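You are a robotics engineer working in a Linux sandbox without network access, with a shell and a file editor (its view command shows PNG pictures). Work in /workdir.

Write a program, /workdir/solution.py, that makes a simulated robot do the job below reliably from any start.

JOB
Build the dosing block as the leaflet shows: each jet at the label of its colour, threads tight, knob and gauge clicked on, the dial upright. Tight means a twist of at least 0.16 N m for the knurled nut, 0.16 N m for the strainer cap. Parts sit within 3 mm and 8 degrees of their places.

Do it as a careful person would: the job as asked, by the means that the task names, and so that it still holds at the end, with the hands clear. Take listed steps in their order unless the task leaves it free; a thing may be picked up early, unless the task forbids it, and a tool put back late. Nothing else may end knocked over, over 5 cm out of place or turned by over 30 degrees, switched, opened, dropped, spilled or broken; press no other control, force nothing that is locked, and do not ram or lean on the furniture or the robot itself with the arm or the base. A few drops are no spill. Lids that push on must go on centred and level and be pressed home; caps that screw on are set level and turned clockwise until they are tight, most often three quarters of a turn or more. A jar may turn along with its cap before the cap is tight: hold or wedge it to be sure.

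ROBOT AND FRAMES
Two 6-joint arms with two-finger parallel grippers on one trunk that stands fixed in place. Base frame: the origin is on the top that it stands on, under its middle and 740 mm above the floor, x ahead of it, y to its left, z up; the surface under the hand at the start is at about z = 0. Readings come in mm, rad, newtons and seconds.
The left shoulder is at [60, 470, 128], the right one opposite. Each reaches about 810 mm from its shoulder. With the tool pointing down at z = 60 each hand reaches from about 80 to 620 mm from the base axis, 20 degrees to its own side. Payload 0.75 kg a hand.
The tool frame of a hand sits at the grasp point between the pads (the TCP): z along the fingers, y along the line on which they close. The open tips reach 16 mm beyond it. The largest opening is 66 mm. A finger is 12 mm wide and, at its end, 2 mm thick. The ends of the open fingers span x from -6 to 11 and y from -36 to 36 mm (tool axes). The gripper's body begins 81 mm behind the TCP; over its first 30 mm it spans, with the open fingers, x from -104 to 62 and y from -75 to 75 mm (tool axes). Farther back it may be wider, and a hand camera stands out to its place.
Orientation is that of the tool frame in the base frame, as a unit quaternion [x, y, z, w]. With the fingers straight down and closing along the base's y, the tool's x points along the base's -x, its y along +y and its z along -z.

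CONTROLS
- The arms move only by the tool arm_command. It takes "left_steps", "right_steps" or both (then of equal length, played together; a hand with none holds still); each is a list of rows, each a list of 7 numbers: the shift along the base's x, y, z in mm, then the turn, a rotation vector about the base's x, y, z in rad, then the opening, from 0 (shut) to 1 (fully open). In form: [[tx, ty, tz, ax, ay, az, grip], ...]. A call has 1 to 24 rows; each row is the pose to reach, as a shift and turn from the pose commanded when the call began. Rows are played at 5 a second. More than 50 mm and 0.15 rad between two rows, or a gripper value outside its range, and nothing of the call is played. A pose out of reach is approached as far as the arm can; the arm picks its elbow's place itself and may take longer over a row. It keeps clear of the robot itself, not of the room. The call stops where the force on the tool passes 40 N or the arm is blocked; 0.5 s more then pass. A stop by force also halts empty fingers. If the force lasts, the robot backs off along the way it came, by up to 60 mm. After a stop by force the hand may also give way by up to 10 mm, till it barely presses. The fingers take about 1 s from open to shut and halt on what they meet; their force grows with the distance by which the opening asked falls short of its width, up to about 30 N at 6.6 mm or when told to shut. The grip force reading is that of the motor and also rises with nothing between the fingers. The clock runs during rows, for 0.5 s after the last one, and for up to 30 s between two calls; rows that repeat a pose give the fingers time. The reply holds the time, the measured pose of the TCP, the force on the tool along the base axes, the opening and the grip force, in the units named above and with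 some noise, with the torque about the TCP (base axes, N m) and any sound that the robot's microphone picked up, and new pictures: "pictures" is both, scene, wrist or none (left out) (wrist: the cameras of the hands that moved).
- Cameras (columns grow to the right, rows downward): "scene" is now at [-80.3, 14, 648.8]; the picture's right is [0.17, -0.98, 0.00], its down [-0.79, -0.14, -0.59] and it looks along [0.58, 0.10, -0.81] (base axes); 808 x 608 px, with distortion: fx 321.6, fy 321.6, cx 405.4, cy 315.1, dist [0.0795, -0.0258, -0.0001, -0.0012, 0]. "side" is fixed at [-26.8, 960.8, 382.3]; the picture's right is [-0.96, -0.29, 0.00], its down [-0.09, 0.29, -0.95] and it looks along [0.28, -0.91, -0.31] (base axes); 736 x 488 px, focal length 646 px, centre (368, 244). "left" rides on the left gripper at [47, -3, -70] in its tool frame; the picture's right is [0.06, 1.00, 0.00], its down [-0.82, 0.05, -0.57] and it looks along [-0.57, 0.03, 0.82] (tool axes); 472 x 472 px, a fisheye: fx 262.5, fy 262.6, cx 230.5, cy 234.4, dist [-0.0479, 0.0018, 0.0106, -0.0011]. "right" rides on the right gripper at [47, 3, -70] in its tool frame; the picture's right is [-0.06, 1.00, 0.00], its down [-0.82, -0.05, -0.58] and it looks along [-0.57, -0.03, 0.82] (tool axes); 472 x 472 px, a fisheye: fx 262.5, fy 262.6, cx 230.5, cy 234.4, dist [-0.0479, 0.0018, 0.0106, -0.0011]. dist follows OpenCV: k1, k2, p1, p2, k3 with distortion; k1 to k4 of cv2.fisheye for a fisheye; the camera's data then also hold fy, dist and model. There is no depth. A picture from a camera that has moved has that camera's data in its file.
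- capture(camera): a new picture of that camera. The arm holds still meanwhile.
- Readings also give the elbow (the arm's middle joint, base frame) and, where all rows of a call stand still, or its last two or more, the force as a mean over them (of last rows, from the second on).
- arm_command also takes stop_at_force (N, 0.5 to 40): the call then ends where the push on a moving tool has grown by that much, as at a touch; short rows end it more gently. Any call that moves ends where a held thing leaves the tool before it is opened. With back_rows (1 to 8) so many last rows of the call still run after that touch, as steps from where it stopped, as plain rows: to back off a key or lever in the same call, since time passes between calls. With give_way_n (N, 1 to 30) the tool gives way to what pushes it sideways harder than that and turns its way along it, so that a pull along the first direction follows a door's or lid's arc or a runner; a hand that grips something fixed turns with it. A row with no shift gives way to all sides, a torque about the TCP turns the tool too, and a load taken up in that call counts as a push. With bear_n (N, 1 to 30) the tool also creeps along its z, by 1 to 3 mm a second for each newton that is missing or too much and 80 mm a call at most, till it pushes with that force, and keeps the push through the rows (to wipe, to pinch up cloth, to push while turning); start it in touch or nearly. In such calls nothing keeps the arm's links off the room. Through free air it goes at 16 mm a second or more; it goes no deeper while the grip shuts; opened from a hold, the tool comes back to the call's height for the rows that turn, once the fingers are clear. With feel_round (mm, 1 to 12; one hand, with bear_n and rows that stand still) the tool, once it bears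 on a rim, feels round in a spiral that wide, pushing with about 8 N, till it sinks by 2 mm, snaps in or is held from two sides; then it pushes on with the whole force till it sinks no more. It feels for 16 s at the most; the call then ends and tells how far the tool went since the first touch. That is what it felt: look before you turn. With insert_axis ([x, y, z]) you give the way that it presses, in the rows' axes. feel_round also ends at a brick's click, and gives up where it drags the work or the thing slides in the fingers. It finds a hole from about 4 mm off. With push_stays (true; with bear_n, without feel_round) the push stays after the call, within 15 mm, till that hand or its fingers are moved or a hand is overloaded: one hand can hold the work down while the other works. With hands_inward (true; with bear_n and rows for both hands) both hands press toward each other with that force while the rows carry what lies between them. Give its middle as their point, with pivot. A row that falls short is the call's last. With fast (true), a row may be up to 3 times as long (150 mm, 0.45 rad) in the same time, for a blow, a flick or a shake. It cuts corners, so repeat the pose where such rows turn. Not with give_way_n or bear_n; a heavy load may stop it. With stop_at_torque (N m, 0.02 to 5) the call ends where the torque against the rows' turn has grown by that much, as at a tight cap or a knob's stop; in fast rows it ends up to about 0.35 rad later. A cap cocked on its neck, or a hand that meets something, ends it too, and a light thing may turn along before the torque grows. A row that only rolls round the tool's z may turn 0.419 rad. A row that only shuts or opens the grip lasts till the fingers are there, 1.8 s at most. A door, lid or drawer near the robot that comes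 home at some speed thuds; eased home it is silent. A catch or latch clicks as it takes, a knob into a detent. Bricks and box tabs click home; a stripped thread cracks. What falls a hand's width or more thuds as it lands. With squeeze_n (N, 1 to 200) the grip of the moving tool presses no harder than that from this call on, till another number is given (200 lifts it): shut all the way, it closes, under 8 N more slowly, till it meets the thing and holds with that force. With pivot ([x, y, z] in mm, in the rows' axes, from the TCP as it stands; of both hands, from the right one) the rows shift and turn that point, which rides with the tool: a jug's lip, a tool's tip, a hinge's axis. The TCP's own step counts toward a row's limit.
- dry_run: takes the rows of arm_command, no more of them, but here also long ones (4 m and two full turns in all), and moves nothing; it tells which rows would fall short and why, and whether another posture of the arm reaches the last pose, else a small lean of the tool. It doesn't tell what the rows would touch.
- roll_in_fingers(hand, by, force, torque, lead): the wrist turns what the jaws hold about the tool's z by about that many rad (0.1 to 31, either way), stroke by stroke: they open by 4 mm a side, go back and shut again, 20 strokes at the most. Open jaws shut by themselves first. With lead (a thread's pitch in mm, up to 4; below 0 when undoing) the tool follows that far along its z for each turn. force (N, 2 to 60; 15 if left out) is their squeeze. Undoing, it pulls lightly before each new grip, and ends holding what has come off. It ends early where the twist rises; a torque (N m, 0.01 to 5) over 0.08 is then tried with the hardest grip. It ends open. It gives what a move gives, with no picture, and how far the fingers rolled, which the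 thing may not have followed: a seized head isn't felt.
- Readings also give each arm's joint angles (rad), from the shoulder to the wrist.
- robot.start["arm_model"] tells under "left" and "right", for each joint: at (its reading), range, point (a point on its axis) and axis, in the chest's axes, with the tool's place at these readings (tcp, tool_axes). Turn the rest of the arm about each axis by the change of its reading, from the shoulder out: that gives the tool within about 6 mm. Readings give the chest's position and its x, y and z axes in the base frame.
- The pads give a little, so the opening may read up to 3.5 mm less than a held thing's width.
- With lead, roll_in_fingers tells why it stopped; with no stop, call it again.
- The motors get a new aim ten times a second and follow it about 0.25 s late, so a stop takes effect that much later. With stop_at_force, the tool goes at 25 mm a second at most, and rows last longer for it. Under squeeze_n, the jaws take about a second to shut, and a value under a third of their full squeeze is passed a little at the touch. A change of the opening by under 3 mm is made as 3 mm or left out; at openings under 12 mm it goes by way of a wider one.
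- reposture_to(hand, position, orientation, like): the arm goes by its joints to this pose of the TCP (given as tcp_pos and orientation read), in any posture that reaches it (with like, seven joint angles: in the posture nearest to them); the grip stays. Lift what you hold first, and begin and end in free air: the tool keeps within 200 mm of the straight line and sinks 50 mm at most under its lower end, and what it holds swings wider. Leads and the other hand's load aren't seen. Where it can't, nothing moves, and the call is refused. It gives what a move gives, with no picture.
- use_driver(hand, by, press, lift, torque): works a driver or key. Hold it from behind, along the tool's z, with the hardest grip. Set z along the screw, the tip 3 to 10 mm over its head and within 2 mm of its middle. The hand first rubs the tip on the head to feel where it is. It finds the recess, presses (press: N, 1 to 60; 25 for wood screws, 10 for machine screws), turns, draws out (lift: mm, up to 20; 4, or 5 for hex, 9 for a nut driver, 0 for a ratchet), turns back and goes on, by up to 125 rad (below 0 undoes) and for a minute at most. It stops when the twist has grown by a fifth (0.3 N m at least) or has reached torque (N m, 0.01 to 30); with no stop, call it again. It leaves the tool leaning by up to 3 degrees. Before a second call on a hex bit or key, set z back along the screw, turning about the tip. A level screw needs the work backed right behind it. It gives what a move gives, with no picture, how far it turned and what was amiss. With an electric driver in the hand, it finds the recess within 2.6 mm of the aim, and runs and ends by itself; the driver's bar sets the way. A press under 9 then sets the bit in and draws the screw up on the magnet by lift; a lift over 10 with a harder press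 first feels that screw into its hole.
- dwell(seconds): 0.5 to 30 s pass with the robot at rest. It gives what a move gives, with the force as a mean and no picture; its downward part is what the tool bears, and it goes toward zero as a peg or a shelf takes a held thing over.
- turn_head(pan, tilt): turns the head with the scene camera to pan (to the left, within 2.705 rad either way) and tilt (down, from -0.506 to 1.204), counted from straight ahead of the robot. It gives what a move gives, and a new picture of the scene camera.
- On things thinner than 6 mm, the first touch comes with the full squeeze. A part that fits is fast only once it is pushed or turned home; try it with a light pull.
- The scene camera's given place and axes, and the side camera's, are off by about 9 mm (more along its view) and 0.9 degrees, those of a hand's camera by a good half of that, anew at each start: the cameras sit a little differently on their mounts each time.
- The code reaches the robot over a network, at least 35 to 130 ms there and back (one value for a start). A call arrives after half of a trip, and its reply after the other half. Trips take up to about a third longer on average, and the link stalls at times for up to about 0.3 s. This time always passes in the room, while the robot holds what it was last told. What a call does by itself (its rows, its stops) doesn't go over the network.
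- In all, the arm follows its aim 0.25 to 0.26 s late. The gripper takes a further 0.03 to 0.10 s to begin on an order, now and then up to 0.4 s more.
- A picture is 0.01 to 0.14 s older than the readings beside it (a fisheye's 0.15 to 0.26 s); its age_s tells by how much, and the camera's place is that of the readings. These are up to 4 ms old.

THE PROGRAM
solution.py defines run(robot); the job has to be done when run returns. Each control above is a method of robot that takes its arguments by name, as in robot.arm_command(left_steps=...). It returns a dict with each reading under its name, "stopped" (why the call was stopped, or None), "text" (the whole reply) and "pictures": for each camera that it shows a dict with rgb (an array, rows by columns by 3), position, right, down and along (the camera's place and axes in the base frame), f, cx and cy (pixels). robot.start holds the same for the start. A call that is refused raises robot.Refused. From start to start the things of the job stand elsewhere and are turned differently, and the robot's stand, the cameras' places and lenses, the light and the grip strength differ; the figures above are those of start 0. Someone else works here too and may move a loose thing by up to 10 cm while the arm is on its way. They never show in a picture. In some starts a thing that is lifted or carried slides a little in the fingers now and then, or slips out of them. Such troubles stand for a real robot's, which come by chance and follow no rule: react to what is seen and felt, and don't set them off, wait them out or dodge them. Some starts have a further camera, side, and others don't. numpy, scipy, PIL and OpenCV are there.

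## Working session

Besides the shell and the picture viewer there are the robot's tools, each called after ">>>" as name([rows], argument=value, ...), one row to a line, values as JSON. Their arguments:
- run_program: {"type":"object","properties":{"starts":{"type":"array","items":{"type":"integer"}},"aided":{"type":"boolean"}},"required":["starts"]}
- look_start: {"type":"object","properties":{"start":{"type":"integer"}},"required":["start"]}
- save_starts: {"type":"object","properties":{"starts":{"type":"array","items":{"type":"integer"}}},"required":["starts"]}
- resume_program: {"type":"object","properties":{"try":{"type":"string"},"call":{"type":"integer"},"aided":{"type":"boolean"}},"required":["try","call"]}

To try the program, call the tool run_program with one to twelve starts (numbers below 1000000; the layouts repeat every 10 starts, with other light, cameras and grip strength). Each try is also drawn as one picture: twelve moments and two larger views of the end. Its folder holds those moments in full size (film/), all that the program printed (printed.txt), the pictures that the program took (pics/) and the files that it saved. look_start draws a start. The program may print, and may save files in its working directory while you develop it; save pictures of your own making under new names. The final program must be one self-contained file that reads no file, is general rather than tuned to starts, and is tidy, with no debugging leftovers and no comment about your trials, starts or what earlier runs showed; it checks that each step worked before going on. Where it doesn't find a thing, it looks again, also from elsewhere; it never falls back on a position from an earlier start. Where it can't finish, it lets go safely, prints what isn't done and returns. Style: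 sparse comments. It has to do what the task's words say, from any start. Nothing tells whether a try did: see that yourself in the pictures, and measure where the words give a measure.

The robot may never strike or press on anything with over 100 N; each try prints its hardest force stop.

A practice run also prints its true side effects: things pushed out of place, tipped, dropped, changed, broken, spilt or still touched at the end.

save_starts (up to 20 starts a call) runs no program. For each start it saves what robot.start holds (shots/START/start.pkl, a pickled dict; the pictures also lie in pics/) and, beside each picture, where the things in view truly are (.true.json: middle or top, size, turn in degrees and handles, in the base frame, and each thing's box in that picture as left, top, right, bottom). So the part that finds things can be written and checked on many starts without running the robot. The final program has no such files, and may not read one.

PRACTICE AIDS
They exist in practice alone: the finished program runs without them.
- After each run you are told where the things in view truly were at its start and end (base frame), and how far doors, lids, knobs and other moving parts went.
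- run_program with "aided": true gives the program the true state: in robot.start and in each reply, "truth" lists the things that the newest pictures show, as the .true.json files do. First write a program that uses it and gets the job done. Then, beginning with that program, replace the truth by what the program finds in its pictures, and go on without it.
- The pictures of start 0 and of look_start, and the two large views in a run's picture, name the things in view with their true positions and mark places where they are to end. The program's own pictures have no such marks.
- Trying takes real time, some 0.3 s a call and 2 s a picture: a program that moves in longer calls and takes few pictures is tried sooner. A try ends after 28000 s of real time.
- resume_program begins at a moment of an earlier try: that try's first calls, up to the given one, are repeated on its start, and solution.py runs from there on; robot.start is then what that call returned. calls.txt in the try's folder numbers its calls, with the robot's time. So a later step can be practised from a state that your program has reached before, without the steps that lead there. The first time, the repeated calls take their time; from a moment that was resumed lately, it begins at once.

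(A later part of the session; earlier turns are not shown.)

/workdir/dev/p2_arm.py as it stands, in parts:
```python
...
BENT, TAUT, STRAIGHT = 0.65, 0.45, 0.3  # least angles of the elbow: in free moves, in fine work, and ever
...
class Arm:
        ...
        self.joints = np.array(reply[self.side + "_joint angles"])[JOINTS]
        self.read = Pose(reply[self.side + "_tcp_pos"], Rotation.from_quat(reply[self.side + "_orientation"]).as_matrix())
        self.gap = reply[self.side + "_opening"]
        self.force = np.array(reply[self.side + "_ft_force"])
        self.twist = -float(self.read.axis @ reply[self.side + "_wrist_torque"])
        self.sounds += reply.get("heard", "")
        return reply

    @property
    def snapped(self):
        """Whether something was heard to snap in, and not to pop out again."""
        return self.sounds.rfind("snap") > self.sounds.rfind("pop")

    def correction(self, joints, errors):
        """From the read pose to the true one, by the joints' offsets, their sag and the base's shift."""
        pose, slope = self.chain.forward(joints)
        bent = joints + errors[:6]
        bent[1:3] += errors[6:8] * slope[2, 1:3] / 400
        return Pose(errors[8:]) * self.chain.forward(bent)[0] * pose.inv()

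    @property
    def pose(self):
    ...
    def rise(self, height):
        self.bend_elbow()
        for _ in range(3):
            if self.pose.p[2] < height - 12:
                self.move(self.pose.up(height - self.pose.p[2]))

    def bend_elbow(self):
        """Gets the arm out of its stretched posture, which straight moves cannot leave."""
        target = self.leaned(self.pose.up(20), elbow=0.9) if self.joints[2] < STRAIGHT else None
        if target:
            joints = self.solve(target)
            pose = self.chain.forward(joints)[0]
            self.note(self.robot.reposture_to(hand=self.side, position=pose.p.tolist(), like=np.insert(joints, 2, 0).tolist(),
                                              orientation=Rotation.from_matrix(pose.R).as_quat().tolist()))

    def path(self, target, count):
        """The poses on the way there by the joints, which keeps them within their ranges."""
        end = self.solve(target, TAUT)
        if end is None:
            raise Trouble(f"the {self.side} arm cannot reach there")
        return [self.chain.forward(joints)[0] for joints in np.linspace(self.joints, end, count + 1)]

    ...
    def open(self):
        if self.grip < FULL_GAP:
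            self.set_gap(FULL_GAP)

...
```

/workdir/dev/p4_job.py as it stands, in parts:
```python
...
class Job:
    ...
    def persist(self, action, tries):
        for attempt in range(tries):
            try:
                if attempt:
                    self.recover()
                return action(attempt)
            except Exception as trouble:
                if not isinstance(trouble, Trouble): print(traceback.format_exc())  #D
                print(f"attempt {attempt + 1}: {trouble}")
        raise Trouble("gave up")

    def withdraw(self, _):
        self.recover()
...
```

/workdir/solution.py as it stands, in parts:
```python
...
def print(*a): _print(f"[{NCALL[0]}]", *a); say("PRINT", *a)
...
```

```bash
cd /workdir/dev; python - <<'E'
import re
s=open('p2_arm.py').read()
a=s.index("    def bend_elbow(self):"); b=s.index("    def path(self, target, count):")
s=s[:a]+s[b:]
s=s.replace("        self.bend_elbow()\n","")
s=s.replace('''    def correction(self, joints, errors):''','''    @property
    def stretched(self):
        """Whether the elbow is so straight that further moves would only make the arm sink."""
        return self.joints[2] < STRAIGHT - 0.08

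    def correction(self, joints, errors):''')
open('p2_arm.py','w').write(s)
s=open('p4_job.py').read()
s=s.replace('''                print(f"attempt {attempt + 1}: {trouble}")
''','''                print(f"attempt {attempt + 1}: {trouble}")
            if any(hand.stretched for hand in self.hands):
                break
''')
open('p4_job.py','w').write(s)
E
python build.py debug xs.py; cat xs.py; cat build.py; cat e1.py; python -c "import ast;ast.parse(open('/workdir/solution.py').read())"
```

```text
1815 lines
SAVE=True
LOUD=1
import sys,re,glob
# build.py [final|debug] [extra files...]
mode=sys.argv[1]; src=''.join(open(f).read() for f in sorted(glob.glob('/workdir/dev/p[0-9]_*.py')))
if mode=='final':
    src=''.join(l for l in src.splitlines(True) if not l.rstrip().endswith('#D'))
    open('/workdir/solution.py','w').write(src)
else:
    lib=src+'\nnp.set_printoptions(suppress=True,linewidth=220,precision=2)\ndef say(*a):\n    if VERBOSE: print(*[np.round(x,2) if isinstance(x,(float,np.ndarray)) else x for x in a])\nVERBOSE=True\ndef remember(**k): pass\n'
    open('/workdir/dev/lib.py','w').write(lib)
    if mode=='debug':
        extra=[open(f).read() for f in sys.argv[2:]]
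        open('/workdir/solution.py','w').write(src+'\n\n'+'\n'.join(extra)+open('/workdir/dev/dbg.py').read())
print(len(src.splitlines()),'lines')
from lg import *
import pickle
L=unplain(pickle.load(open('/workdir/runs/025_start33/log.pkl','rb')))
c=Chain(L[0],'left'); print(c.range, c.points, c.at)
for q in np.arange(0,1.0,0.1):
    j=np.array([1.1,0.9,q,0,1.7,0]); p,s=c.forward(j); print(round(q,1), round(np.linalg.det(s)/1e6,2), p.p.round())
import glob
for d in sorted(glob.glob('/workdir/runs/023_*')):
    L=pickle.load(open(d+'/log.pkl','rb'))
    for s in ('left','right'):
        Q=[(r[s+'_joint angles'][3],r['n'],np.round(r[s+'_tcp_pos']).astype(int).tolist()) for r in L if 'left_tcp_pos' in r]
        print(d[-7:],s,min(Q),sum(q[0]<0.45 for q in Q),end=' | ')
    print()
```

```bash
cd /workdir/dev; cat p3_parts.py
```

```text
# ---------------------------------------------------------------- parts

@dataclass(frozen=True)
class Kind:
    """A round part, from its foot up."""
    name: str
    layers: tuple      # radius, bottom, top
    rings: tuple       # further visible circles: radius, height
    hue: tuple         # ranges for the colour of its upper face
    saturation: tuple
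    value: tuple       # relative to the surroundings
    face: int          # the layer that has this face
    held: int          # the layer that is gripped
    tips: float        # height of the fingertips when gripping
    bore: float = 0.0  # radius of the opening in its foot
    leans: tuple = (1.57,)  # tilts at which it can lie
    side: object = None     # the piece whose colour tells it when it has fallen
    bevel: float = None     # height of an edge that hardly shows

    @property
    def height(self):
        return max([top for _, _, top in self.layers] + [z for _, z in self.rings])

    @property
    def radius(self):
        return max(radius for radius, _, _ in self.layers)

    @property
    def width(self):
        return 2 * self.layers[self.held][0]

    @property
    def slack(self):
        """A tilt from which it safely rocks back onto its foot."""
        return 0.4 * np.arctan(2 * self.layers[0][0] / self.height)

    def likeness(self, rgb, level):
        hsv = cv2.cvtColor(rgb.clip(0, 235).reshape(-1, 1, 3), cv2.COLOR_RGB2HSV).reshape(rgb.shape)
        hue, saturation, value = (hsv[..., 0] + 60) % 360 - 60, hsv[..., 1], rgb.max(-1)
        margins = [np.minimum(x - low, high - x) / soft for x, (low, high), soft in
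                   ((hue, self.hue, 5), (saturation, self.saturation, 0.08), (value / level, self.value, 0.12))]
        return np.clip(np.min(margins, 0) + 0.5, 0, 1)


ANY, VIVID, PALE, BRIGHT = (-99, 999), (0.3, 9), (-9, 0.2), (1.0, 99)
BRASS = (26, 48)
VALVE = Kind("check valve", ((9.5, 0, 13.7), (12.45, 13.7, 26)), ((6.35, 26),), ANY, PALE, BRIGHT, 1, 1, 16.5, 0.0, (1.4, 1.57))
JETS = {colour: Kind(colour + " jet", ((5.5, 0, 6.5), (8.75, 6.5, 17)), ((1.0, 17),), hue, VIVID, ANY, 1, 1, 9.0)
        for colour, hue in (("red", (-30, 12)), ("green", (95, 160)), ("blue", (198, 245)))}
TAIL = Kind("hose tail", ((12.75, 0, 13), (5.25, 13, 43)), ((3.45, 43),), BRASS, (0.4, 9), ANY, 0, 1, 17.0, 9.2, (1.57, 1.82))
NUT = Kind("knurled nut", ((19.3, 0, 38),), ((6.9, 38),), ANY, (-9, 0.45), (-9, 1.0), 0, 0, 14.0, 15.5)
STRAINER = Kind("mesh strainer", ((9.85, 0, 40),), ((9.85, 8.5), (9.85, 36.4)), ANY, PALE, BRIGHT, 0, 0, 22.0,
                side=Kind("band", ((9.85, 0, 8.5),), (), ANY, PALE, (0.85, 99), 0, 0, 0.0))
CAP = Kind("strainer cap", ((18.9, 0, 40.8),), ((16.0, 44),), (160, 195), VIVID, ANY, 0, 0, 17.0, 15.6)
KNOB = Kind("flow knob", ((16.9, 0, 18.6),), ((15.1, 21),), (44, 68), (0.4, 9), ANY, 0, 0, 7.0, 4.3)
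GAUGE = Kind("gauge", ((4.45, 0, 11.2), (8.95, 11.2, 17), (21.95, 18.8, 37.2)), ((20.9, 17), (20.05, 38), (1.3, 38)),
             ANY, PALE, BRIGHT, 2, 2, 21.0, 0.0, (1.57, 0.8), Kind("stem", ((6.0, 0, 17),), (), BRASS, (0.4, 9), ANY, 0, 0, 0.0), 18.8)
PROPPED = (0.5, 1.1, 2.05, 2.65)  # further tilts, of a thing that leans on something
KINDS = [VALVE, *JETS.values(), TAIL, NUT, STRAINER, CAP, KNOB, GAUGE]


class Thing:
    def __init__(self, kind, pose, score=0.0):
        self.kind, self.pose, self.score = kind, pose, score

    @property
    def middle(self):
        return self.pose(self.kind.height / 2 * EZ)

    @property
    def lowest(self):
        rise = self.pose.axis[2]
        return self.pose.p[2] + min(z * rise - radius * np.sqrt(max(0, 1 - rise ** 2))
                                    for radius, *ends in self.kind.layers for z in ends)

    @property
    def merit(self):
        return self.score - 0.06 * (self.pose.tilt > 0.2) - 0.05 * (self.pose.tilt > 2.9)

    def shows_dial(self, view):
        return self.kind is GAUGE and unit(view.pose.p - self.middle) @ self.pose.axis > 0.4

    def outline(self, view, others=()):
        eye, parts = self.pose.inv()(view.pose.p), []
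        for radius, bottom, top in self.kind.layers:
            parts += [circle(z * EZ, radius, count=int(12 + 1.6 * radius)) for z in (bottom, top) if z != self.kind.bevel]
            for side in (1, -1) if norm(eye[:2]) > radius else ():
                out = heading(bearing(eye) + side * np.arccos(radius / norm(eye[:2])))
                parts.append(line(radius * out + bottom * EZ, radius * out + top * EZ, out, int(1 + (top - bottom) / 2.5)))
        parts += [circle(z * EZ, radius, count=int(8 + radius)) for radius, z in self.kind.rings]
        if self.kind.bore:
            parts.append(circle(np.zeros(3), self.kind.bore, LIGHTER, int(8 + 2 * self.kind.bore)))
        edges = Edges.join(parts).moved(self.pose)
        covered = hidden(edges.points, view.pose.p, self.pose, self.kind.layers, -0.25)
        if eye[2] < self.kind.height:
            covered |= self.pose.inv()(edges.points)[:, 2] > max(self.kind.height, self.kind.layers[-1][2] + 0.2) - 0.1
        for other in others:
            if other is not self:
                covered |= hidden(edges.points, view.pose.p, other.pose, other.kind.layers, 0.5)
        edges = edges.only(~covered)
        cells = np.round(view.project(edges.points) / (1.5 * view.scale(self.middle))) @ [1, 1j]
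        return edges.only(np.unique(cells, return_index=True)[1])

    def fit(self, view, spread, reaches, others=(), enough=0.45):
        """Moves the thing to where the picture shows it. The reaches are in mm."""
        if self.shows_dial(view):
            self.pose, self.score = match_dial(view, self.pose, spread, round(2 * reaches[0]))
            return
        sharp = view.scale(self.middle)
        match = align(view, self.outline(view, others), self.middle, spread, [max(1.5, mm * sharp) for mm in reaches])
        score = match.score * min(1, match.seen / enough)
        self.pose, self.score = match.motion * self.pose, score ** 0.7 if self.kind is GAUGE else score

    def snap(self, view, reach):
        """Shifts the thing level to where its outline matches best."""
        points, along = self.outline(view).data[:, :2].transpose(1, 0, 2)
        uv = view.project(points)
        phase = -np.exp(2j * np.angle((view.project(points + 0.1 * along) - uv) @ [1, 1j]))
        shifts = grid(np.zeros(3), reach, 1.25).reshape(-1, 3)
        moved = uv + (view.project(self.middle + shifts) - view.project(self.middle))[:, None]
        scores = sample(view.slopes, moved).reshape(len(shifts), -1) @ np.c_[phase.real, phase.imag].ravel() / len(uv)
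        self.pose, self.score = Pose(self.pose.p + shifts[scores.argmax()], self.pose.R), scores.max()

    def right_way_round(self, view):
        """Whether the end that faces the camera is dark where it is open, and only there."""
        kind, eye = self.kind, self.pose.inv()(view.pose.p)
        end = (eye[2] > 0) * kind.height * EZ

        def light(radius):
            return np.median(view.colours(self.pose(circle(end, radius).points)).sum(1))

        if kind in (VALVE, *JETS.values()) and abs(unit(eye)[2]) > 0.6 and view.scale(self.middle) > 1.4:
            darkest = view.colours(self.pose(grid(end, 1.5, 0.5))).sum(-1).min()
            return (darkest < 0.88 * light(kind.rings[0][0] + 2.3)) == (eye[2] > 0)
        if kind not in (NUT, CAP, KNOB) or -0.3 * norm(eye) < eye[2] < kind.height + 0.3 * norm(eye):
            return True
        dark = 0.7 * light((kind.bore + kind.radius) / 2)
        if eye[2] < 0:
            return light(0.7 * kind.bore) < dark
        return light(0.7 * kind.bore) > dark and (kind is not NUT or light(3) < dark)

    def refine(self, view, others):
        if self.pose.tilt < 0.2:
            self.fit(view, (2, 2, 3, 0.03, 0.03, 1e-4), (1.5, 1, 0.7), others)
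        else:
            self.fit(view, (2, 2, 2, 0.05, 0.05, 0.05), (1.5, 1, 0.7), others)

    def colour_share(self, view):
        """How much of its upper face, or of its side if it lies, has its kind's colour."""
        face_up = self.pose.tilt < 0.2 or self.shows_dial(view)
        kind = self.kind if face_up else self.kind.side or self.kind
        radius, bottom, top = kind.layers[kind.face]
        if face_up or abs(self.pose.axis[2]) > 0.9 and kind is self.kind:
            points = self.pose(circle((top if self.pose.axis[2] > 0 else bottom) * EZ, 0.78 * radius).points)
        else:
            toward = unit(view.pose.p - self.middle + 100 * EZ)
            toward = unit(toward - self.pose.axis * (toward @ self.pose.axis))
            points = np.array([self.pose(z * EZ) + radius * rot(self.pose.axis * turn) @ toward
                               for z in np.linspace(bottom + 1.5, top - 1.5, 6) for turn in (-0.5, 0, 0.5)])
        rgb = view.colours(points[view.sees(points)]) if view.sees(points).sum() > 8 else np.zeros((1, 3), np.float32)
        glare = 0.4 * (kind.hue is BRASS) * (rgb.min(1) > view.level)
        return float(np.maximum(kind.likeness(rgb, view.level), glare).mean())


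def patches(view, kind, points):
    """How much a round or distinct patch of the kind's colour and size shows at each point of a grid."""
    step, radius = norm(points[0, 1] - points[0, 0]), kind.layers[kind.face][0]
    seen, rgb = view.sees(points).astype(np.float32), view.colours(points)
    offsets = grid(np.zeros(3), step * np.ceil((radius + 7) / step), step) @ [1, 1j, 0]

    def mean(values, inner, outer, weight=1.0):
        ring = ((abs(offsets) >= inner) & (abs(offsets) <= outer)).astype(np.float32)
        return cv2.filter2D(values * seen, -1, ring * weight) / np.maximum(cv2.filter2D(seen, -1, ring), 0.7 * ring.sum())

    like = kind.likeness(rgb, view.level)
    slope, phase = edge_directions(rgb, 0.003), np.exp(2j * np.angle(offsets))
    roundness = sum(mean(part(slope), radius - 1.2, radius + 1.2, part(phase)) for part in (np.real, np.imag))
    return mean(like, 0.5 * radius, radius) * (roundness + 0.5) - 0.5 * mean(like, radius + 1.5, radius + 7)


def tilted(tilts):
    return [rot(heading(spin) * tilt) for spin in SPINS for tilt in tilts]


def settle(view, trials):
    """The likeliest of these roughly placed things, fitted to the picture."""
    for thing in trials:
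        thing.snap(view, 1.25 * round(4 + 0.4 * thing.kind.radius))
    trials = sorted(trials, key=lambda trial: -trial.score)[:8]
    for thing in trials:
        level = abs(thing.pose.axis[2]) > 0.99
        thing.fit(view, (2, 2, 2, 1e-4, 1e-4, 1e-4) if level else (2, 2, 2, 0.05, 0.05, 0.15), (3, 2))
        if thing.score > 0.2:
            thing.fit(view, (2, 2, 4, 0.03, 0.03, 1e-4) if level else (2, 2, 3, 0.08, 0.08, 0.1), (2, 1.5, 1, 0.7),
                      enough=0.6 if thing.pose.tilt < 0.2 else 0.85)
    return trials


def detect(view, kind, centre, half, floor, allowed, fallen=False):
    """The things of this kind that the picture shows round the centre, where it is allowed."""
    def places(piece, height):
        points = grid(np.r_[centre[:2], floor + height], half + 2 * kind.radius, 1.5)
        merit = patches(view, piece, points)
        peaks = (merit == cv2.dilate(merit, np.ones((11, 11)))) & (merit > 0.2)
        return [(piece, p) for p in points[peaks][np.argsort(-merit[peaks])] if apart(p, centre) < half and allowed(p)][:6 + 3 * fallen]

    def guess(piece, place, R):
        thing, ray = Thing(kind, Pose(R=R)), place - view.pose.p
        patch = thing.pose(np.mean(piece.layers[piece.face][1:]) * EZ)
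        thing.pose.p = place + (patch[2] - thing.lowest + floor - place[2]) * ray / ray[2] - patch
        return thing

    def likely(candidates, turns, least):
        return [thing for piece, place in candidates for thing in settle(view, [guess(piece, place, R) for R in turns])
                if thing.score > least and -7 - 0.015 * view.pose.p[2] * fallen < thing.lowest - floor < 12
                and thing.colour_share(view) > 0.42 and thing.right_way_round(view)]

    least = 0.5 if kind.saturation is VIVID else 0.58
    candidates = places(kind, kind.layers[kind.face][2])
    found = likely(candidates, [np.eye(3)], least)
    if fallen and not any(thing.score > 0.75 and thing.pose.tilt < 0.12 for thing in found):
        if kind.side:
            candidates = [*filter(None, itertools.chain(*itertools.zip_longest(candidates, places(kind.side, kind.radius))))]
        candidates = [(piece, place) for piece, place in candidates if apart(place, view.pose.p) < 0.9 * view.pose.p[2]]
        found += likely(candidates, [DOWN], least + 0.05) + likely(candidates, tilted(kind.leans), least + 0.05)
        found = found or likely(candidates[:4], tilted(PROPPED), least + 0.12)
    return found


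def standard(values):
    return unit(values - values.mean())


DIAL = np.linalg.norm(grid(np.zeros(3), 20, 0.5), axis=-1) < 19


@functools.cache
def dial_print(blur, degrees):
    """The ink on the gauge's dial, at two pixels to a millimetre."""
    def at(radius, mark):
        return np.round(200 + 10 * radius * heading(np.radians(222 - 22 * mark))[:2] * [1, -1]).astype(int)

    ink = np.zeros((401, 401), np.uint8)
    for mark in range(13):
        cv2.line(ink, at(16.1, mark), at(18.5, mark), 255, 6)
    for text, middle in [(str(bar), at(11.6, 2 * bar)) for bar in range(7)] + [("bar", np.array([200, 306]))]:
        size = np.array(cv2.getTextSize(text, cv2.FONT_HERSHEY_SIMPLEX, 2, 1)[0])
        cv2.putText(ink, text, middle - size * [1, -1] // 2, cv2.FONT_HERSHEY_SIMPLEX, 2, 255, 8)
    cv2.line(ink, at(0, 0), at(14, 0), 255, 10)
    cv2.circle(ink, at(0, 0), 16, 255, -1)
    ink = cv2.warpAffine(ink, cv2.getRotationMatrix2D((200, 200), degrees, 1), ink.shape)
    ink = np.sqrt(cv2.GaussianBlur(ink.astype(np.float32), (0, 0), 10 * blur)[::-5, ::5] + 20)
    ink[DIAL], ink[~DIAL] = standard(ink[DIAL]), 0
    return ink


def match_dial(view, pose, spread, reach):
    """The gauge's pose by the print on its dial, with y toward the dial's top, and how well that matches."""
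    top = GAUGE.height * EZ
    blur = round(float(np.hypot(0.45, 1.1 / view.scale(pose(top)))) * 4) / 4

    def marks(pose, half=20):
        light = np.log(view.colours(pose(grid(top, half, 0.5)))[..., 1] + 20)
        dark = cv2.morphologyEx(light, cv2.MORPH_BLACKHAT, cv2.getStructuringElement(cv2.MORPH_ELLIPSE, (11, 11)))
        return np.sqrt(cv2.GaussianBlur(dark, (0, 0), 0.7) + 0.02)

    patch, options = marks(pose, 20 + reach), []
    for degrees in range(0, 360, 6):
        _, score, _, corner = cv2.minMaxLoc(cv2.matchTemplate(patch, dial_print(blur, degrees), cv2.TM_CCORR))
        options.append((-score, Pose([*(np.array(corner) / 2 - reach), 0], rot(np.radians(degrees) * EZ))))
    start, scale = pose * cheapest(options)[1], np.r_[spread[:5], 0.1]

    def moved(x):
        return about(start(top), np.r_[(x * scale)[:5], 0]) * start * Pose(R=rot(x[5] * scale[5] * EZ))

    def misfit(x):
        return standard(marks(moved(x))[DIAL]) - dial_print(blur, 0)[DIAL]

    x, steps = np.zeros(6), np.diag(np.minimum([0.15, 0.15, 0.5, 0.02, 0.02, 0.01] / scale, 1))
    if norm(misfit(x)) > 1.1:
        return pose, 0.0
    for _ in range(6):
        slope = np.array([(misfit(x + step) - misfit(x - step)) / (2 * step.sum()) for step in steps]).T
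        x = np.linalg.solve(slope.T @ slope + 0.002 * np.eye(6), slope.T @ (slope @ x - misfit(x)))
    return moved(x), 1 - norm(misfit(x)) ** 2 / 2
```

>>> run_program(starts=[40,41,42,43,44,45,46,47,48,49])

```text
start 40: the program ran to its end; ended at 1718 s after 1246 calls; force stops 0; side effects: none; picture: runs/029_start40/film.png
truly, at the start (base frame, mm): dosing block middle [315.0, 106.0, 30.0], turned -166.0 degrees; check valve middle [405.0, 417.0, 17.0], turned -90.0 degrees; green jet middle [330.0, 293.0, 13.0], turned -90.0 degrees; hose tail middle [223.0, 487.0, 22.0], turned 121.0 degrees; check valve middle [405.0, 355.0, 17.0], turned -90.0 degrees; blue jet middle [292.0, 442.0, 13.0], turned 66.0 degrees; hose tail middle [161.0, 328.0, 22.0], turned 124.0 degrees; check valve middle [405.0, 293.0, 17.0], turned -90.0 degrees; red jet middle [318.0, 372.0, 13.0], turned 178.0 degrees; hose tail middle [170.0, 262.0, 22.0], turned 39.0 degrees; mesh strainer middle [330.0, -115.0, 24.0], turned -90.0 degrees; knurled nut middle [405.0, -107.0, 23.0], turned -90.0 degrees; knurled nut middle [405.0, -175.0, 23.0], turned -90.0 degrees; knurled nut middle [405.0, -243.0, 23.0], turned -90.0 degrees; strainer cap middle [337.0, -205.0, 26.0], turned -4.0 degrees; flow knob middle [227.0, -142.0, 15.0], turned 34.0 degrees
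truly, at the end (base frame, mm): dosing block middle [314.0, 112.0, 30.0], turned -164.0 degrees; check valve middle [252.0, 57.0, 59.0], turned 153.0 degrees; green jet middle [396.0, 99.0, 74.0], turned -37.0 degrees; hose tail middle [395.0, 99.0, 94.0], turned 93.0 degrees; check valve middle [324.0, 77.0, 59.0], turned -149.0 degrees; blue jet middle [324.0, 78.0, 74.0], turned 66.0 degrees; hose tail middle [252.0, 57.0, 94.0], turned 99.0 degrees; check valve middle [396.0, 98.0, 59.0], turned -78.0 degrees; red jet middle [252.0, 57.0, 74.0], turned 78.0 degrees; hose tail middle [325.0, 78.0, 94.0], turned 26.0 degrees; mesh strainer middle [376.0, 167.0, 58.0], turned 46.0 degrees; knurled nut middle [252.0, 56.0, 71.0], turned -144.0 degrees; knurled nut middle [324.0, 77.0, 71.0], turned -89.0 degrees; knurled nut middle [396.0, 98.0, 71.0], turned 23.0 degrees; strainer cap middle [376.0, 167.0, 64.0], turned -178.0 degrees; flow knob middle [304.0, 146.0, 49.0], turned -160.0 degrees
[1246] calls 1246 real 1525 cpu 96 sim 1718.0

start 41: the program ran to its end; ended at 1865 s after 795 calls; force stops 0; side effects: none; picture: runs/029_start41/film.png
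truly, at the start (base frame, mm): dosing block middle [376.0, 101.0, 30.0], turned -95.0 degrees; check valve middle [405.0, 417.0, 17.0], turned -90.0 degrees; green jet middle [330.0, 293.0, 13.0], turned -90.0 degrees; hose tail middle [237.0, 403.0, 26.0], turned -178.0 degrees; check valve middle [405.0, 355.0, 17.0], turned -90.0 degrees; blue jet middle [305.0, 441.0, 13.0], turned -155.0 degrees; hose tail middle [283.0, 337.0, 26.0], turned 102.0 degrees; check valve middle [405.0, 293.0, 17.0], turned -90.0 degrees; red jet middle [282.0, 381.0, 13.0], turned 159.0 degrees; hose tail middle [225.0, 318.0, 26.0], turned 86.0 degrees; mesh strainer middle [330.0, -115.0, 24.0], turned -90.0 degrees; knurled nut middle [405.0, -107.0, 23.0], turned -90.0 degrees; knurled nut middle [405.0, -175.0, 23.0], turned -90.0 degrees; knurled nut middle [405.0, -243.0, 23.0], turned -90.0 degrees; strainer cap middle [339.0, -180.0, 26.0], turned -19.0 degrees; flow knob middle [185.0, -113.0, 11.0], turned 101.0 degrees
truly, at the end (base frame, mm): dosing block middle [376.0, 101.0, 30.0], turned -95.0 degrees; check valve middle [419.0, 172.0, 59.0], turned -55.0 degrees; green jet middle [419.0, 172.0, 74.0], turned -8.0 degrees; hose tail middle [237.0, 403.0, 26.0], turned -178.0 degrees; check valve middle [412.0, 98.0, 59.0], turned -82.0 degrees; blue jet middle [412.0, 98.0, 74.0], turned -87.0 degrees; hose tail middle [419.0, 172.0, 94.0], turned 171.0 degrees; check valve middle [406.0, 23.0, 59.0], turned -128.0 degrees; red jet middle [405.0, 23.0, 74.0], turned 152.0 degrees; hose tail middle [412.0, 97.0, 94.0], turned 125.0 degrees; mesh strainer middle [330.0, -115.0, 24.0], turned -90.0 degrees; knurled nut middle [405.0, -107.0, 23.0], turned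 -90.0 degrees; knurled nut middle [405.0, -175.0, 23.0], turned -90.0 degrees; knurled nut middle [405.0, -243.0, 23.0], turned -90.0 degrees; strainer cap middle [339.0, -180.0, 26.0], turned -19.0 degrees; flow knob middle [185.0, -113.0, 11.0], turned 101.0 degrees
[381] attempt 1: no hose tail is to be found within reach
[419] attempt 2: no hose tail is to be found within reach
[456] attempt 3: no hose tail is to be found within reach
[494] attempt 4: no hose tail is to be found within reach
[532] attempt 5: no hose tail is to be found within reach
[569] attempt 6: no hose tail is to be found within reach
[607] attempt 7: no hose tail is to be found within reach
[644] attempt 8: no hose tail is to be found within reach
[681] attempt 9: no hose tail is to be found within reach
[719] attempt 10: no hose tail is to be found within reach
[756] attempt 11: no hose tail is to be found within reach
[792] attempt 12: no hose tail is to be found within reach
[792] not done: hose tail, knurled nut, knurled nut, knurled nut, mesh strainer, strainer cap, gauge, flow knob
[795] calls 795 real 1645 cpu 622 sim 1865.0

start 42: the program ran to its end; ended at 1816 s after 1239 calls; force stops 0; side effects: none; picture: runs/029_start42/film.png
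truly, at the start (base frame, mm): dosing block middle [307.0, 100.0, 30.0], turned -163.0 degrees; check valve middle [405.0, 417.0, 17.0], turned -90.0 degrees; green jet middle [330.0, 293.0, 13.0], turned -90.0 degrees; hose tail middle [300.0, 398.0, 26.0], turned -173.0 degrees; check valve middle [405.0, 355.0, 17.0], turned -90.0 degrees; blue jet middle [276.0, 487.0, 9.0], turned -107.0 degrees; hose tail middle [182.0, 244.0, 22.0], turned -142.0 degrees; check valve middle [405.0, 293.0, 17.0], turned -90.0 degrees; red jet middle [330.0, 355.0, 13.0], turned -90.0 degrees; hose tail middle [167.0, 348.0, 22.0], turned 13.0 degrees; mesh strainer middle [330.0, -115.0, 24.0], turned -90.0 degrees; knurled nut middle [405.0, -107.0, 23.0], turned -90.0 degrees; knurled nut middle [405.0, -175.0, 23.0], turned -90.0 degrees; knurled nut middle [405.0, -243.0, 23.0], turned -90.0 degrees; strainer cap middle [322.0, -202.0, 26.0], turned -104.0 degrees; flow knob middle [259.0, -155.0, 15.0], turned 25.0 degrees
truly, at the end (base frame, mm): dosing block middle [304.0, 102.0, 30.0], turned -164.0 degrees; check valve middle [314.0, 68.0, 59.0], turned -150.0 degrees; green jet middle [386.0, 88.0, 74.0], turned -56.0 degrees; hose tail middle [314.0, 67.0, 94.0], turned 128.0 degrees; check valve middle [243.0, 47.0, 59.0], turned 165.0 degrees; blue jet middle [314.0, 67.0, 74.0], turned 90.0 degrees; hose tail middle [385.0, 88.0, 94.0], turned -97.0 degrees; check valve middle [386.0, 89.0, 59.0], turned -87.0 degrees; red jet middle [242.0, 47.0, 74.0], turned 163.0 degrees; hose tail middle [242.0, 47.0, 94.0], turned 88.0 degrees; mesh strainer middle [366.0, 157.0, 58.0], turned 76.0 degrees; knurled nut middle [386.0, 89.0, 71.0], turned 26.0 degrees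; knurled nut middle [242.0, 47.0, 71.0], turned -63.0 degrees; knurled nut middle [314.0, 68.0, 71.0], turned -1.0 degrees; strainer cap middle [366.0, 158.0, 64.0], turned 40.0 degrees; flow knob middle [294.0, 137.0, 49.0], turned -154.0 degrees
[218] attempt 1: the fingers missed the blue jet
[1239] calls 1239 real 1495 cpu 101 sim 1815.5

start 43: the program ran to its end; ended at 2 s after 8 calls; force stops 0; side effects: none; picture: runs/029_start43/film.png
truly, at the start (base frame, mm): dosing block middle [357.0, 150.0, 30.0], turned -85.0 degrees; check valve middle [405.0, 467.0, 17.0], turned -90.0 degrees; green jet middle [330.0, 343.0, 13.0], turned -90.0 degrees; hose tail middle [278.0, 457.0, 26.0], turned 103.0 degrees; check valve middle [405.0, 405.0, 17.0], turned -90.0 degrees; blue jet middle [330.0, 467.0, 13.0], turned -90.0 degrees; hose tail middle [176.0, 299.0, 22.0], turned 102.0 degrees; check valve middle [405.0, 343.0, 17.0], turned -90.0 degrees; red jet middle [327.0, 426.0, 13.0], turned -134.0 degrees; hose tail middle [287.0, 356.0, 26.0], turned 25.0 degrees; mesh strainer middle [330.0, -65.0, 24.0], turned -90.0 degrees; knurled nut middle [405.0, -57.0, 23.0], turned -90.0 degrees; knurled nut middle [405.0, -125.0, 23.0], turned -90.0 degrees; knurled nut middle [405.0, -193.0, 23.0], turned -90.0 degrees; strainer cap middle [345.0, -254.0, 22.0], turned 130.0 degrees; flow knob middle [173.0, -22.0, 11.0], turned 9.0 degrees
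truly, at the end (base frame, mm): dosing block middle [357.0, 150.0, 30.0], turned -85.0 degrees; check valve middle [405.0, 467.0, 17.0], turned -90.0 degrees; green jet middle [330.0, 343.0, 13.0], turned -90.0 degrees; hose tail middle [278.0, 457.0, 26.0], turned 103.0 degrees; check valve middle [405.0, 405.0, 17.0], turned -90.0 degrees; blue jet middle [330.0, 467.0, 13.0], turned -90.0 degrees; hose tail middle [176.0, 299.0, 22.0], turned 102.0 degrees; check valve middle [405.0, 343.0, 17.0], turned -90.0 degrees; red jet middle [327.0, 426.0, 13.0], turned -134.0 degrees; hose tail middle [287.0, 356.0, 26.0], turned 25.0 degrees; mesh strainer middle [330.0, -65.0, 24.0], turned -90.0 degrees; knurled nut middle [405.0, -57.0, 23.0], turned -90.0 degrees; knurled nut middle [405.0, -125.0, 23.0], turned -90.0 degrees; knurled nut middle [405.0, -193.0, 23.0], turned -90.0 degrees; strainer cap middle [345.0, -254.0, 22.0], turned 130.0 degrees; flow knob middle [173.0, -22.0, 11.0], turned 9.0 degrees
, line 1798, in withdraw
    hand.park()
    ~~~~~~~~~^^
  File "solution.py", line 572, in park
    self.travel(rest, 220)
    ~~~~~~~~~~~^^^^^^^^^^^
  File "solution.py", line 565, in travel
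    self.sweep(self.leaned(target.up(max(0, height - target.p[2]))) or target)
    ~~~~~~~~~~^^^^^^^^^^^^^^^^^^^^^^^^^^^^^^^^^^^^^^^^^^^^^^^^^^^^^^^^^^^^^^^^
  File "solution.py", line 553, in sweep
    unhindered(self.play([pose.minus(last) for pose in rows]))
               ~~~~~~~~~^^^^^^^^^^^^^^^^^^^^^^^^^^^^^^^^^^^^^
  File "solution.py", line 517, in play
    return self.note(self.robot.arm_command(**{self.side + "_steps": rows}, **options))
                     ~~~~~~~~~~~~~~~~~~~~~~^^^^^^^^^^^^^^^^^^^^^^^^^^^^^^^^^^^^^^^^^^^
  File "solution.py", line 1839, in f
    r = getattr(s._r, name)(**k); NCALL[0] += 1; s.keep(name, k, r)
           ~~~~~~~~~~~~^^
Refused: 1.0015151515151515 is not a number from 0 to 1

[0] attempt 3: 1.0015151515151515 is not a number from 0 to 1
[0] Traceback (most recent call last):
  File "solution.py", line 1784, in persist
    return action(attempt)
  File "solution.py", line 1798, in withdraw
    hand.park()
    ~~~~~~~~~^^
  File "solution.py", line 572, in park
    self.travel(rest, 220)
    ~~~~~~~~~~~^^^^^^^^^^^
  File "solution.py", line 565, in travel
    self.sweep(self.leaned(target.up(max(0, height - target.p[2]))) or target)
    ~~~~~~~~~~^^^^^^^^^^^^^^^^^^^^^^^^^^^^^^^^^^^^^^^^^^^^^^^^^^^^^^^^^^^^^^^^
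  File "solution.py", line 553, in sweep
    unhindered(self.play([pose.minus(last) for pose in rows]))
               ~~~~~~~~~^^^^^^^^^^^^^^^^^^^^^^^^^^^^^^^^^^^^^
  File "solution.py", line 517, in play
    return self.note(self.robot.arm_command(**{self.side + "_steps": rows}, **options))
                     ~~~~~~~~~~~~~~~~~~~~~~^^^^^^^^^^^^^^^^^^^^^^^^^^^^^^^^^^^^^^^^^^^
  File "solution.py", line 1839, in f
    r = getattr(s._r, name)(**k); NCALL[0] += 1; s.keep(name, k, r)
           ~~~~~~~~~~~~^^
Refused: 1.0015151515151515 is not a number from 0 to 1

[0] attempt 4: 1.0015151515151515 is not a number from 0 to 1
[0] the hands could not be withdrawn
[0] calls 0 real 2 cpu 2 sim 0.0

start 44: the program ran to its end; ended at 1714 s after 1219 calls; force stops 0; side effects: none; picture: runs/029_start44/film.png
truly, at the start (base frame, mm): dosing block middle [281.0, 112.0, 30.0], turned -3.0 degrees; check valve middle [405.0, 417.0, 17.0], turned -90.0 degrees; green jet middle [330.0, 293.0, 13.0], turned -90.0 degrees; hose tail middle [240.0, 398.0, 26.0], turned -37.0 degrees; check valve middle [405.0, 355.0, 17.0], turned -90.0 degrees; blue jet middle [316.0, 421.0, 13.0], turned -38.0 degrees; hose tail middle [171.0, 253.0, 22.0], turned 124.0 degrees; check valve middle [405.0, 293.0, 17.0], turned -90.0 degrees; red jet middle [299.0, 330.0, 13.0], turned -50.0 degrees; hose tail middle [180.0, 347.0, 22.0], turned 78.0 degrees; mesh strainer middle [330.0, -115.0, 24.0], turned -90.0 degrees; knurled nut middle [405.0, -107.0, 23.0], turned -90.0 degrees; knurled nut middle [405.0, -175.0, 23.0], turned -90.0 degrees; knurled nut middle [405.0, -243.0, 23.0], turned -90.0 degrees; strainer cap middle [345.0, -226.0, 26.0], turned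 -172.0 degrees; flow knob middle [233.0, -164.0, 15.0], turned -93.0 degrees
truly, at the end (base frame, mm): dosing block middle [281.0, 113.0, 30.0], turned -3.0 degrees; check valve middle [209.0, 153.0, 59.0], turned 89.0 degrees; green jet middle [209.0, 153.0, 74.0], turned 154.0 degrees; hose tail middle [358.0, 143.0, 94.0], turned 5.0 degrees; check valve middle [358.0, 144.0, 59.0], turned -48.0 degrees; blue jet middle [284.0, 148.0, 74.0], turned 49.0 degrees; hose tail middle [209.0, 153.0, 94.0], turned -14.0 degrees; check valve middle [284.0, 148.0, 59.0], turned 12.0 degrees; red jet middle [358.0, 143.0, 74.0], turned 7.0 degrees; hose tail middle [283.0, 149.0, 94.0], turned -121.0 degrees; mesh strainer middle [204.0, 81.0, 58.0], turned -156.0 degrees; knurled nut middle [283.0, 149.0, 71.0], turned -156.0 degrees; knurled nut middle [358.0, 144.0, 71.0], turned -34.0 degrees; knurled nut middle [208.0, 153.0, 71.0], turned 171.0 degrees; strainer cap middle [204.0, 81.0, 64.0], turned 136.0 degrees; flow knob middle [279.0, 77.0, 49.0], turned -172.0 degrees
[1219] calls 1219 real 1468 cpu 94 sim 1713.9

start 45: the program ran to its end; ended at 1664 s after 1211 calls; force stops 0; side effects: none; picture: runs/029_start45/film.png
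truly, at the start (base frame, mm): dosing block middle [331.0, 98.0, 30.0], turned -173.0 degrees; check valve middle [404.0, 466.0, 17.0], turned -90.0 degrees; green jet middle [328.0, 343.0, 13.0], turned -90.0 degrees; hose tail middle [254.0, 482.0, 26.0], turned 21.0 degrees; check valve middle [404.0, 404.0, 17.0], turned -91.0 degrees; blue jet middle [330.0, 486.0, 13.0], turned -172.0 degrees; hose tail middle [165.0, 349.0, 22.0], turned 52.0 degrees; check valve middle [403.0, 342.0, 17.0], turned -91.0 degrees; red jet middle [292.0, 398.0, 13.0], turned 37.0 degrees; hose tail middle [248.0, 400.0, 26.0], turned -24.0 degrees; mesh strainer middle [330.0, -65.0, 24.0], turned -90.0 degrees; knurled nut middle [405.0, -57.0, 23.0], turned -90.0 degrees; knurled nut middle [405.0, -125.0, 23.0], turned -90.0 degrees; knurled nut middle [405.0, -193.0, 23.0], turned -90.0 degrees; strainer cap middle [289.0, -262.0, 22.0], turned 105.0 degrees; flow knob middle [175.0, -97.0, 11.0], turned 57.0 degrees
truly, at the end (base frame, mm): dosing block middle [332.0, 102.0, 30.0], turned -172.0 degrees; check valve middle [411.0, 77.0, 59.0], turned -127.0 degrees; green jet middle [410.0, 77.0, 74.0], turned -95.0 degrees; hose tail middle [337.0, 66.0, 94.0], turned -88.0 degrees; check valve middle [263.0, 55.0, 59.0], turned 139.0 degrees; blue jet middle [337.0, 66.0, 74.0], turned -142.0 degrees; hose tail middle [263.0, 55.0, 94.0], turned 120.0 degrees; check valve middle [337.0, 66.0, 59.0], turned -172.0 degrees; red jet middle [263.0, 55.0, 74.0], turned -76.0 degrees; hose tail middle [410.0, 77.0, 94.0], turned -30.0 degrees; mesh strainer middle [400.0, 148.0, 58.0], turned 8.0 degrees; knurled nut middle [337.0, 66.0, 71.0], turned -89.0 degrees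; knurled nut middle [263.0, 55.0, 71.0], turned 161.0 degrees; knurled nut middle [411.0, 77.0, 71.0], turned 8.0 degrees; strainer cap middle [400.0, 148.0, 64.0], turned -116.0 degrees; flow knob middle [326.0, 137.0, 49.0], turned -112.0 degrees
[1211] calls 1211 real 1432 cpu 105 sim 1664.2

start 46: the program ran to its end; ended at 1887 s after 1277 calls; force stops 0; side effects: none; picture: runs/029_start46/film.png
truly, at the start (base frame, mm): dosing block middle [273.0, 91.0, 30.0], turned 177.0 degrees; check valve middle [405.0, 417.0, 17.0], turned -90.0 degrees; green jet middle [330.0, 293.0, 13.0], turned -90.0 degrees; hose tail middle [271.0, 383.0, 26.0], turned -166.0 degrees; check valve middle [405.0, 355.0, 17.0], turned -90.0 degrees; blue jet middle [277.0, 481.0, 9.0], turned 145.0 degrees; hose tail middle [180.0, 309.0, 22.0], turned -112.0 degrees; check valve middle [405.0, 293.0, 17.0], turned -90.0 degrees; red jet middle [310.0, 356.0, 13.0], turned 167.0 degrees; hose tail middle [232.0, 292.0, 26.0], turned -143.0 degrees; mesh strainer middle [330.0, -115.0, 24.0], turned -90.0 degrees; knurled nut middle [405.0, -107.0, 23.0], turned -90.0 degrees; knurled nut middle [405.0, -175.0, 23.0], turned -90.0 degrees; knurled nut middle [405.0, -243.0, 23.0], turned -90.0 degrees; strainer cap middle [330.0, -225.0, 26.0], turned -90.0 degrees; flow knob middle [163.0, -161.0, 11.0], turned 164.0 degrees
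truly, at the end (base frame, mm): dosing block middle [273.0, 90.0, 30.0], turned 177.0 degrees; check valve middle [196.0, 59.0, 59.0], turned 145.0 degrees; green jet middle [346.0, 51.0, 74.0], turned -83.0 degrees; hose tail middle [272.0, 53.0, 94.0], turned 111.0 degrees; check valve middle [272.0, 54.0, 59.0], turned -176.0 degrees; blue jet middle [272.0, 54.0, 74.0], turned 60.0 degrees; hose tail middle [197.0, 59.0, 94.0], turned 171.0 degrees; check valve middle [346.0, 51.0, 59.0], turned -92.0 degrees; red jet middle [197.0, 59.0, 74.0], turned 72.0 degrees; hose tail middle [345.0, 51.0, 94.0], turned -130.0 degrees; mesh strainer middle [350.0, 122.0, 58.0], turned 42.0 degrees; knurled nut middle [271.0, 54.0, 71.0], turned 67.0 degrees; knurled nut middle [196.0, 58.0, 71.0], turned -112.0 degrees; knurled nut middle [346.0, 50.0, 71.0], turned -26.0 degrees; strainer cap middle [350.0, 122.0, 64.0], turned 76.0 degrees; flow knob middle [275.0, 126.0, 49.0], turned -34.0 degrees
[1277] calls 1277 real 1657 cpu 93 sim 1887.1

start 47: the program ran to its end; ended at 1813 s after 1310 calls; force stops 0; side effects: none; picture: runs/029_start47/film.png
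truly, at the start (base frame, mm): dosing block middle [335.0, 78.0, 30.0], turned -86.0 degrees; check valve middle [405.0, 417.0, 17.0], turned -90.0 degrees; green jet middle [330.0, 293.0, 13.0], turned -90.0 degrees; hose tail middle [322.0, 490.0, 22.0], turned 171.0 degrees; check valve middle [405.0, 355.0, 17.0], turned -90.0 degrees; blue jet middle [285.0, 484.0, 9.0], turned -1.0 degrees; hose tail middle [189.0, 317.0, 22.0], turned 14.0 degrees; check valve middle [405.0, 293.0, 17.0], turned -90.0 degrees; red jet middle [304.0, 353.0, 13.0], turned 73.0 degrees; hose tail middle [255.0, 293.0, 26.0], turned -90.0 degrees; mesh strainer middle [330.0, -115.0, 24.0], turned -90.0 degrees; knurled nut middle [405.0, -107.0, 23.0], turned -90.0 degrees; knurled nut middle [405.0, -175.0, 23.0], turned -90.0 degrees; knurled nut middle [405.0, -243.0, 23.0], turned -90.0 degrees; strainer cap middle [348.0, -169.0, 26.0], turned -170.0 degrees; flow knob middle [160.0, -157.0, 11.0], turned -144.0 degrees
truly, at the end (base frame, mm): dosing block middle [335.0, 79.0, 30.0], turned -85.0 degrees; check valve middle [371.0, 81.0, 59.0], turned -71.0 degrees; green jet middle [365.0, 156.0, 74.0], turned -10.0 degrees; hose tail middle [370.0, 82.0, 94.0], turned 160.0 degrees; check valve middle [365.0, 156.0, 59.0], turned -28.0 degrees; blue jet middle [370.0, 81.0, 74.0], turned -85.0 degrees; hose tail middle [376.0, 7.0, 94.0], turned 3.0 degrees; check valve middle [377.0, 7.0, 59.0], turned -119.0 degrees; red jet middle [377.0, 6.0, 74.0], turned 23.0 degrees; hose tail middle [365.0, 156.0, 94.0], turned 4.0 degrees; mesh strainer middle [293.0, 150.0, 58.0], turned 169.0 degrees; knurled nut middle [377.0, 7.0, 71.0], turned -31.0 degrees; knurled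 nut middle [370.0, 82.0, 71.0], turned -2.0 degrees; knurled nut middle [364.0, 156.0, 71.0], turned 12.0 degrees; strainer cap middle [292.0, 150.0, 64.0], turned 90.0 degrees; flow knob middle [299.0, 76.0, 49.0], turned 116.0 degrees
[1310] calls 1310 real 1541 cpu 105 sim 1812.5

start 48: the program ran to its end; ended at 1731 s after 1223 calls; force stops 0; side effects: none; picture: runs/029_start48/film.png
truly, at the start (base frame, mm): dosing block middle [346.0, 94.0, 30.0], turned -94.0 degrees; check valve middle [405.0, 417.0, 17.0], turned -90.0 degrees; green jet middle [330.0, 293.0, 13.0], turned -90.0 degrees; hose tail middle [226.0, 473.0, 22.0], turned 104.0 degrees; check valve middle [405.0, 355.0, 17.0], turned -90.0 degrees; blue jet middle [281.0, 494.0, 9.0], turned 56.0 degrees; hose tail middle [165.0, 293.0, 22.0], turned -27.0 degrees; check valve middle [405.0, 293.0, 17.0], turned -90.0 degrees; red jet middle [277.0, 402.0, 13.0], turned -84.0 degrees; hose tail middle [191.0, 343.0, 22.0], turned 73.0 degrees; mesh strainer middle [330.0, -115.0, 24.0], turned -90.0 degrees; knurled nut middle [405.0, -107.0, 23.0], turned -90.0 degrees; knurled nut middle [405.0, -175.0, 23.0], turned -90.0 degrees; knurled nut middle [405.0, -243.0, 23.0], turned -90.0 degrees; strainer cap middle [93.0, -224.0, 22.0], turned 78.0 degrees; flow knob middle [179.0, -109.0, 11.0], turned 154.0 degrees
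truly, at the end (base frame, mm): dosing block middle [345.0, 95.0, 30.0], turned -94.0 degrees; check valve middle [380.0, 92.0, 59.0], turned -82.0 degrees; green jet middle [387.0, 166.0, 74.0], turned -5.0 degrees; hose tail middle [387.0, 166.0, 94.0], turned -171.0 degrees; check valve middle [375.0, 17.0, 59.0], turned -144.0 degrees; blue jet middle [380.0, 92.0, 74.0], turned 49.0 degrees; hose tail middle [374.0, 18.0, 94.0], turned -31.0 degrees; check valve middle [386.0, 167.0, 59.0], turned -20.0 degrees; red jet middle [374.0, 18.0, 74.0], turned -132.0 degrees; hose tail middle [380.0, 92.0, 94.0], turned 128.0 degrees; mesh strainer middle [315.0, 172.0, 58.0], turned 97.0 degrees; knurled nut middle [386.0, 167.0, 71.0], turned 4.0 degrees; knurled nut middle [380.0, 92.0, 71.0], turned -27.0 degrees; knurled nut middle [375.0, 17.0, 71.0], turned -36.0 degrees; strainer cap middle [314.0, 172.0, 64.0], turned -26.0 degrees; flow knob middle [309.0, 98.0, 49.0], turned 12.0 degrees
[1223] calls 1223 real 1463 cpu 95 sim 1731.1

start 49: the program ran to its end; ended at 1769 s after 1263 calls; force stops 0; side effects: none; picture: runs/029_start49/film.png
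truly, at the start (base frame, mm): dosing block middle [301.0, 109.0, 30.0], turned 6.0 degrees; check valve middle [405.0, 417.0, 17.0], turned -90.0 degrees; green jet middle [330.0, 293.0, 13.0], turned -90.0 degrees; hose tail middle [190.0, 461.0, 22.0], turned -71.0 degrees; check valve middle [405.0, 355.0, 17.0], turned -90.0 degrees; blue jet middle [319.0, 450.0, 13.0], turned 54.0 degrees; hose tail middle [173.0, 352.0, 22.0], turned -101.0 degrees; check valve middle [405.0, 293.0, 17.0], turned -90.0 degrees; red jet middle [330.0, 355.0, 13.0], turned -90.0 degrees; hose tail middle [162.0, 304.0, 22.0], turned 169.0 degrees; mesh strainer middle [330.0, -115.0, 24.0], turned -90.0 degrees; knurled nut middle [405.0, -107.0, 23.0], turned -90.0 degrees; knurled nut middle [405.0, -175.0, 23.0], turned -90.0 degrees; knurled nut middle [405.0, -243.0, 23.0], turned -90.0 degrees; strainer cap middle [110.0, -205.0, 22.0], turned 110.0 degrees; flow knob middle [151.0, -101.0, 11.0], turned 87.0 degrees
truly, at the end (base frame, mm): dosing block middle [299.0, 112.0, 30.0], turned 5.0 degrees; check valve middle [222.0, 141.0, 59.0], turned 82.0 degrees; green jet middle [223.0, 141.0, 74.0], turned 126.0 degrees; hose tail middle [297.0, 147.0, 94.0], turned 9.0 degrees; check valve middle [371.0, 153.0, 59.0], turned -40.0 degrees; blue jet middle [297.0, 147.0, 74.0], turned 135.0 degrees; hose tail middle [223.0, 141.0, 94.0], turned -40.0 degrees; check valve middle [296.0, 147.0, 59.0], turned 6.0 degrees; red jet middle [372.0, 153.0, 74.0], turned -25.0 degrees; hose tail middle [372.0, 153.0, 94.0], turned -77.0 degrees; mesh strainer middle [228.0, 69.0, 58.0], turned -133.0 degrees; knurled nut middle [296.0, 147.0, 71.0], turned -169.0 degrees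; knurled nut middle [371.0, 154.0, 71.0], turned 36.0 degrees; knurled nut middle [222.0, 141.0, 71.0], turned -153.0 degrees; strainer cap middle [228.0, 69.0, 64.0], turned -155.0 degrees; flow knob middle [302.0, 76.0, 49.0], turned 67.0 degrees
[1263] calls 1263 real 1512 cpu 99 sim 1768.8
```

```bash
cd /workdir/dev; cat rg.sh; cat sh3.py; bash rg.sh 029 41 340 400 260 | head -60
```

```text
# rg.sh run start from to
awk -F'[][]' -v a=$3 -v b=$4 '$2+0>=a && $2+0<=b' /workdir/runs/$(printf %03d $1)_start$2/say.txt | cut -c1-${5:-200}
from lg import *
import lib; lib.VERBOSE=False
ims=[]
for a in sys.argv[2:]:
    st,cs=a.split(':'); L=load(int(sys.argv[1]),f'start{st}')
    for c in cs.split(','):
        r=[r for r in L if r['n']>=int(c) and 'cam' in r][0]; v=view(r)
        th=[Thing([k for k in KINDS if k.name==n][0],p) for n,p in r.get('things',[])]
        im=draw(v,[t.outline(v) for t in th],k=1); cv2.putText(im,f"{st}:{r['n']} {r['side']} {r['tool'].p.round()}",(5,15),0,.5,(255,255,0),1); ims.append(im)
while len(ims)%4: ims.append(ims[0]*0)
cv2.imwrite('/tmp/a.png',np.vstack([np.hstack(ims[i:i+4]) for i in range(0,len(ims),4)])[...,::-1])rg.sh: line 2: printf: 029: invalid octal number
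awk: fatal: cannot open file `/workdir/runs/002_start41/say.txt' for reading: No such file or directory
```

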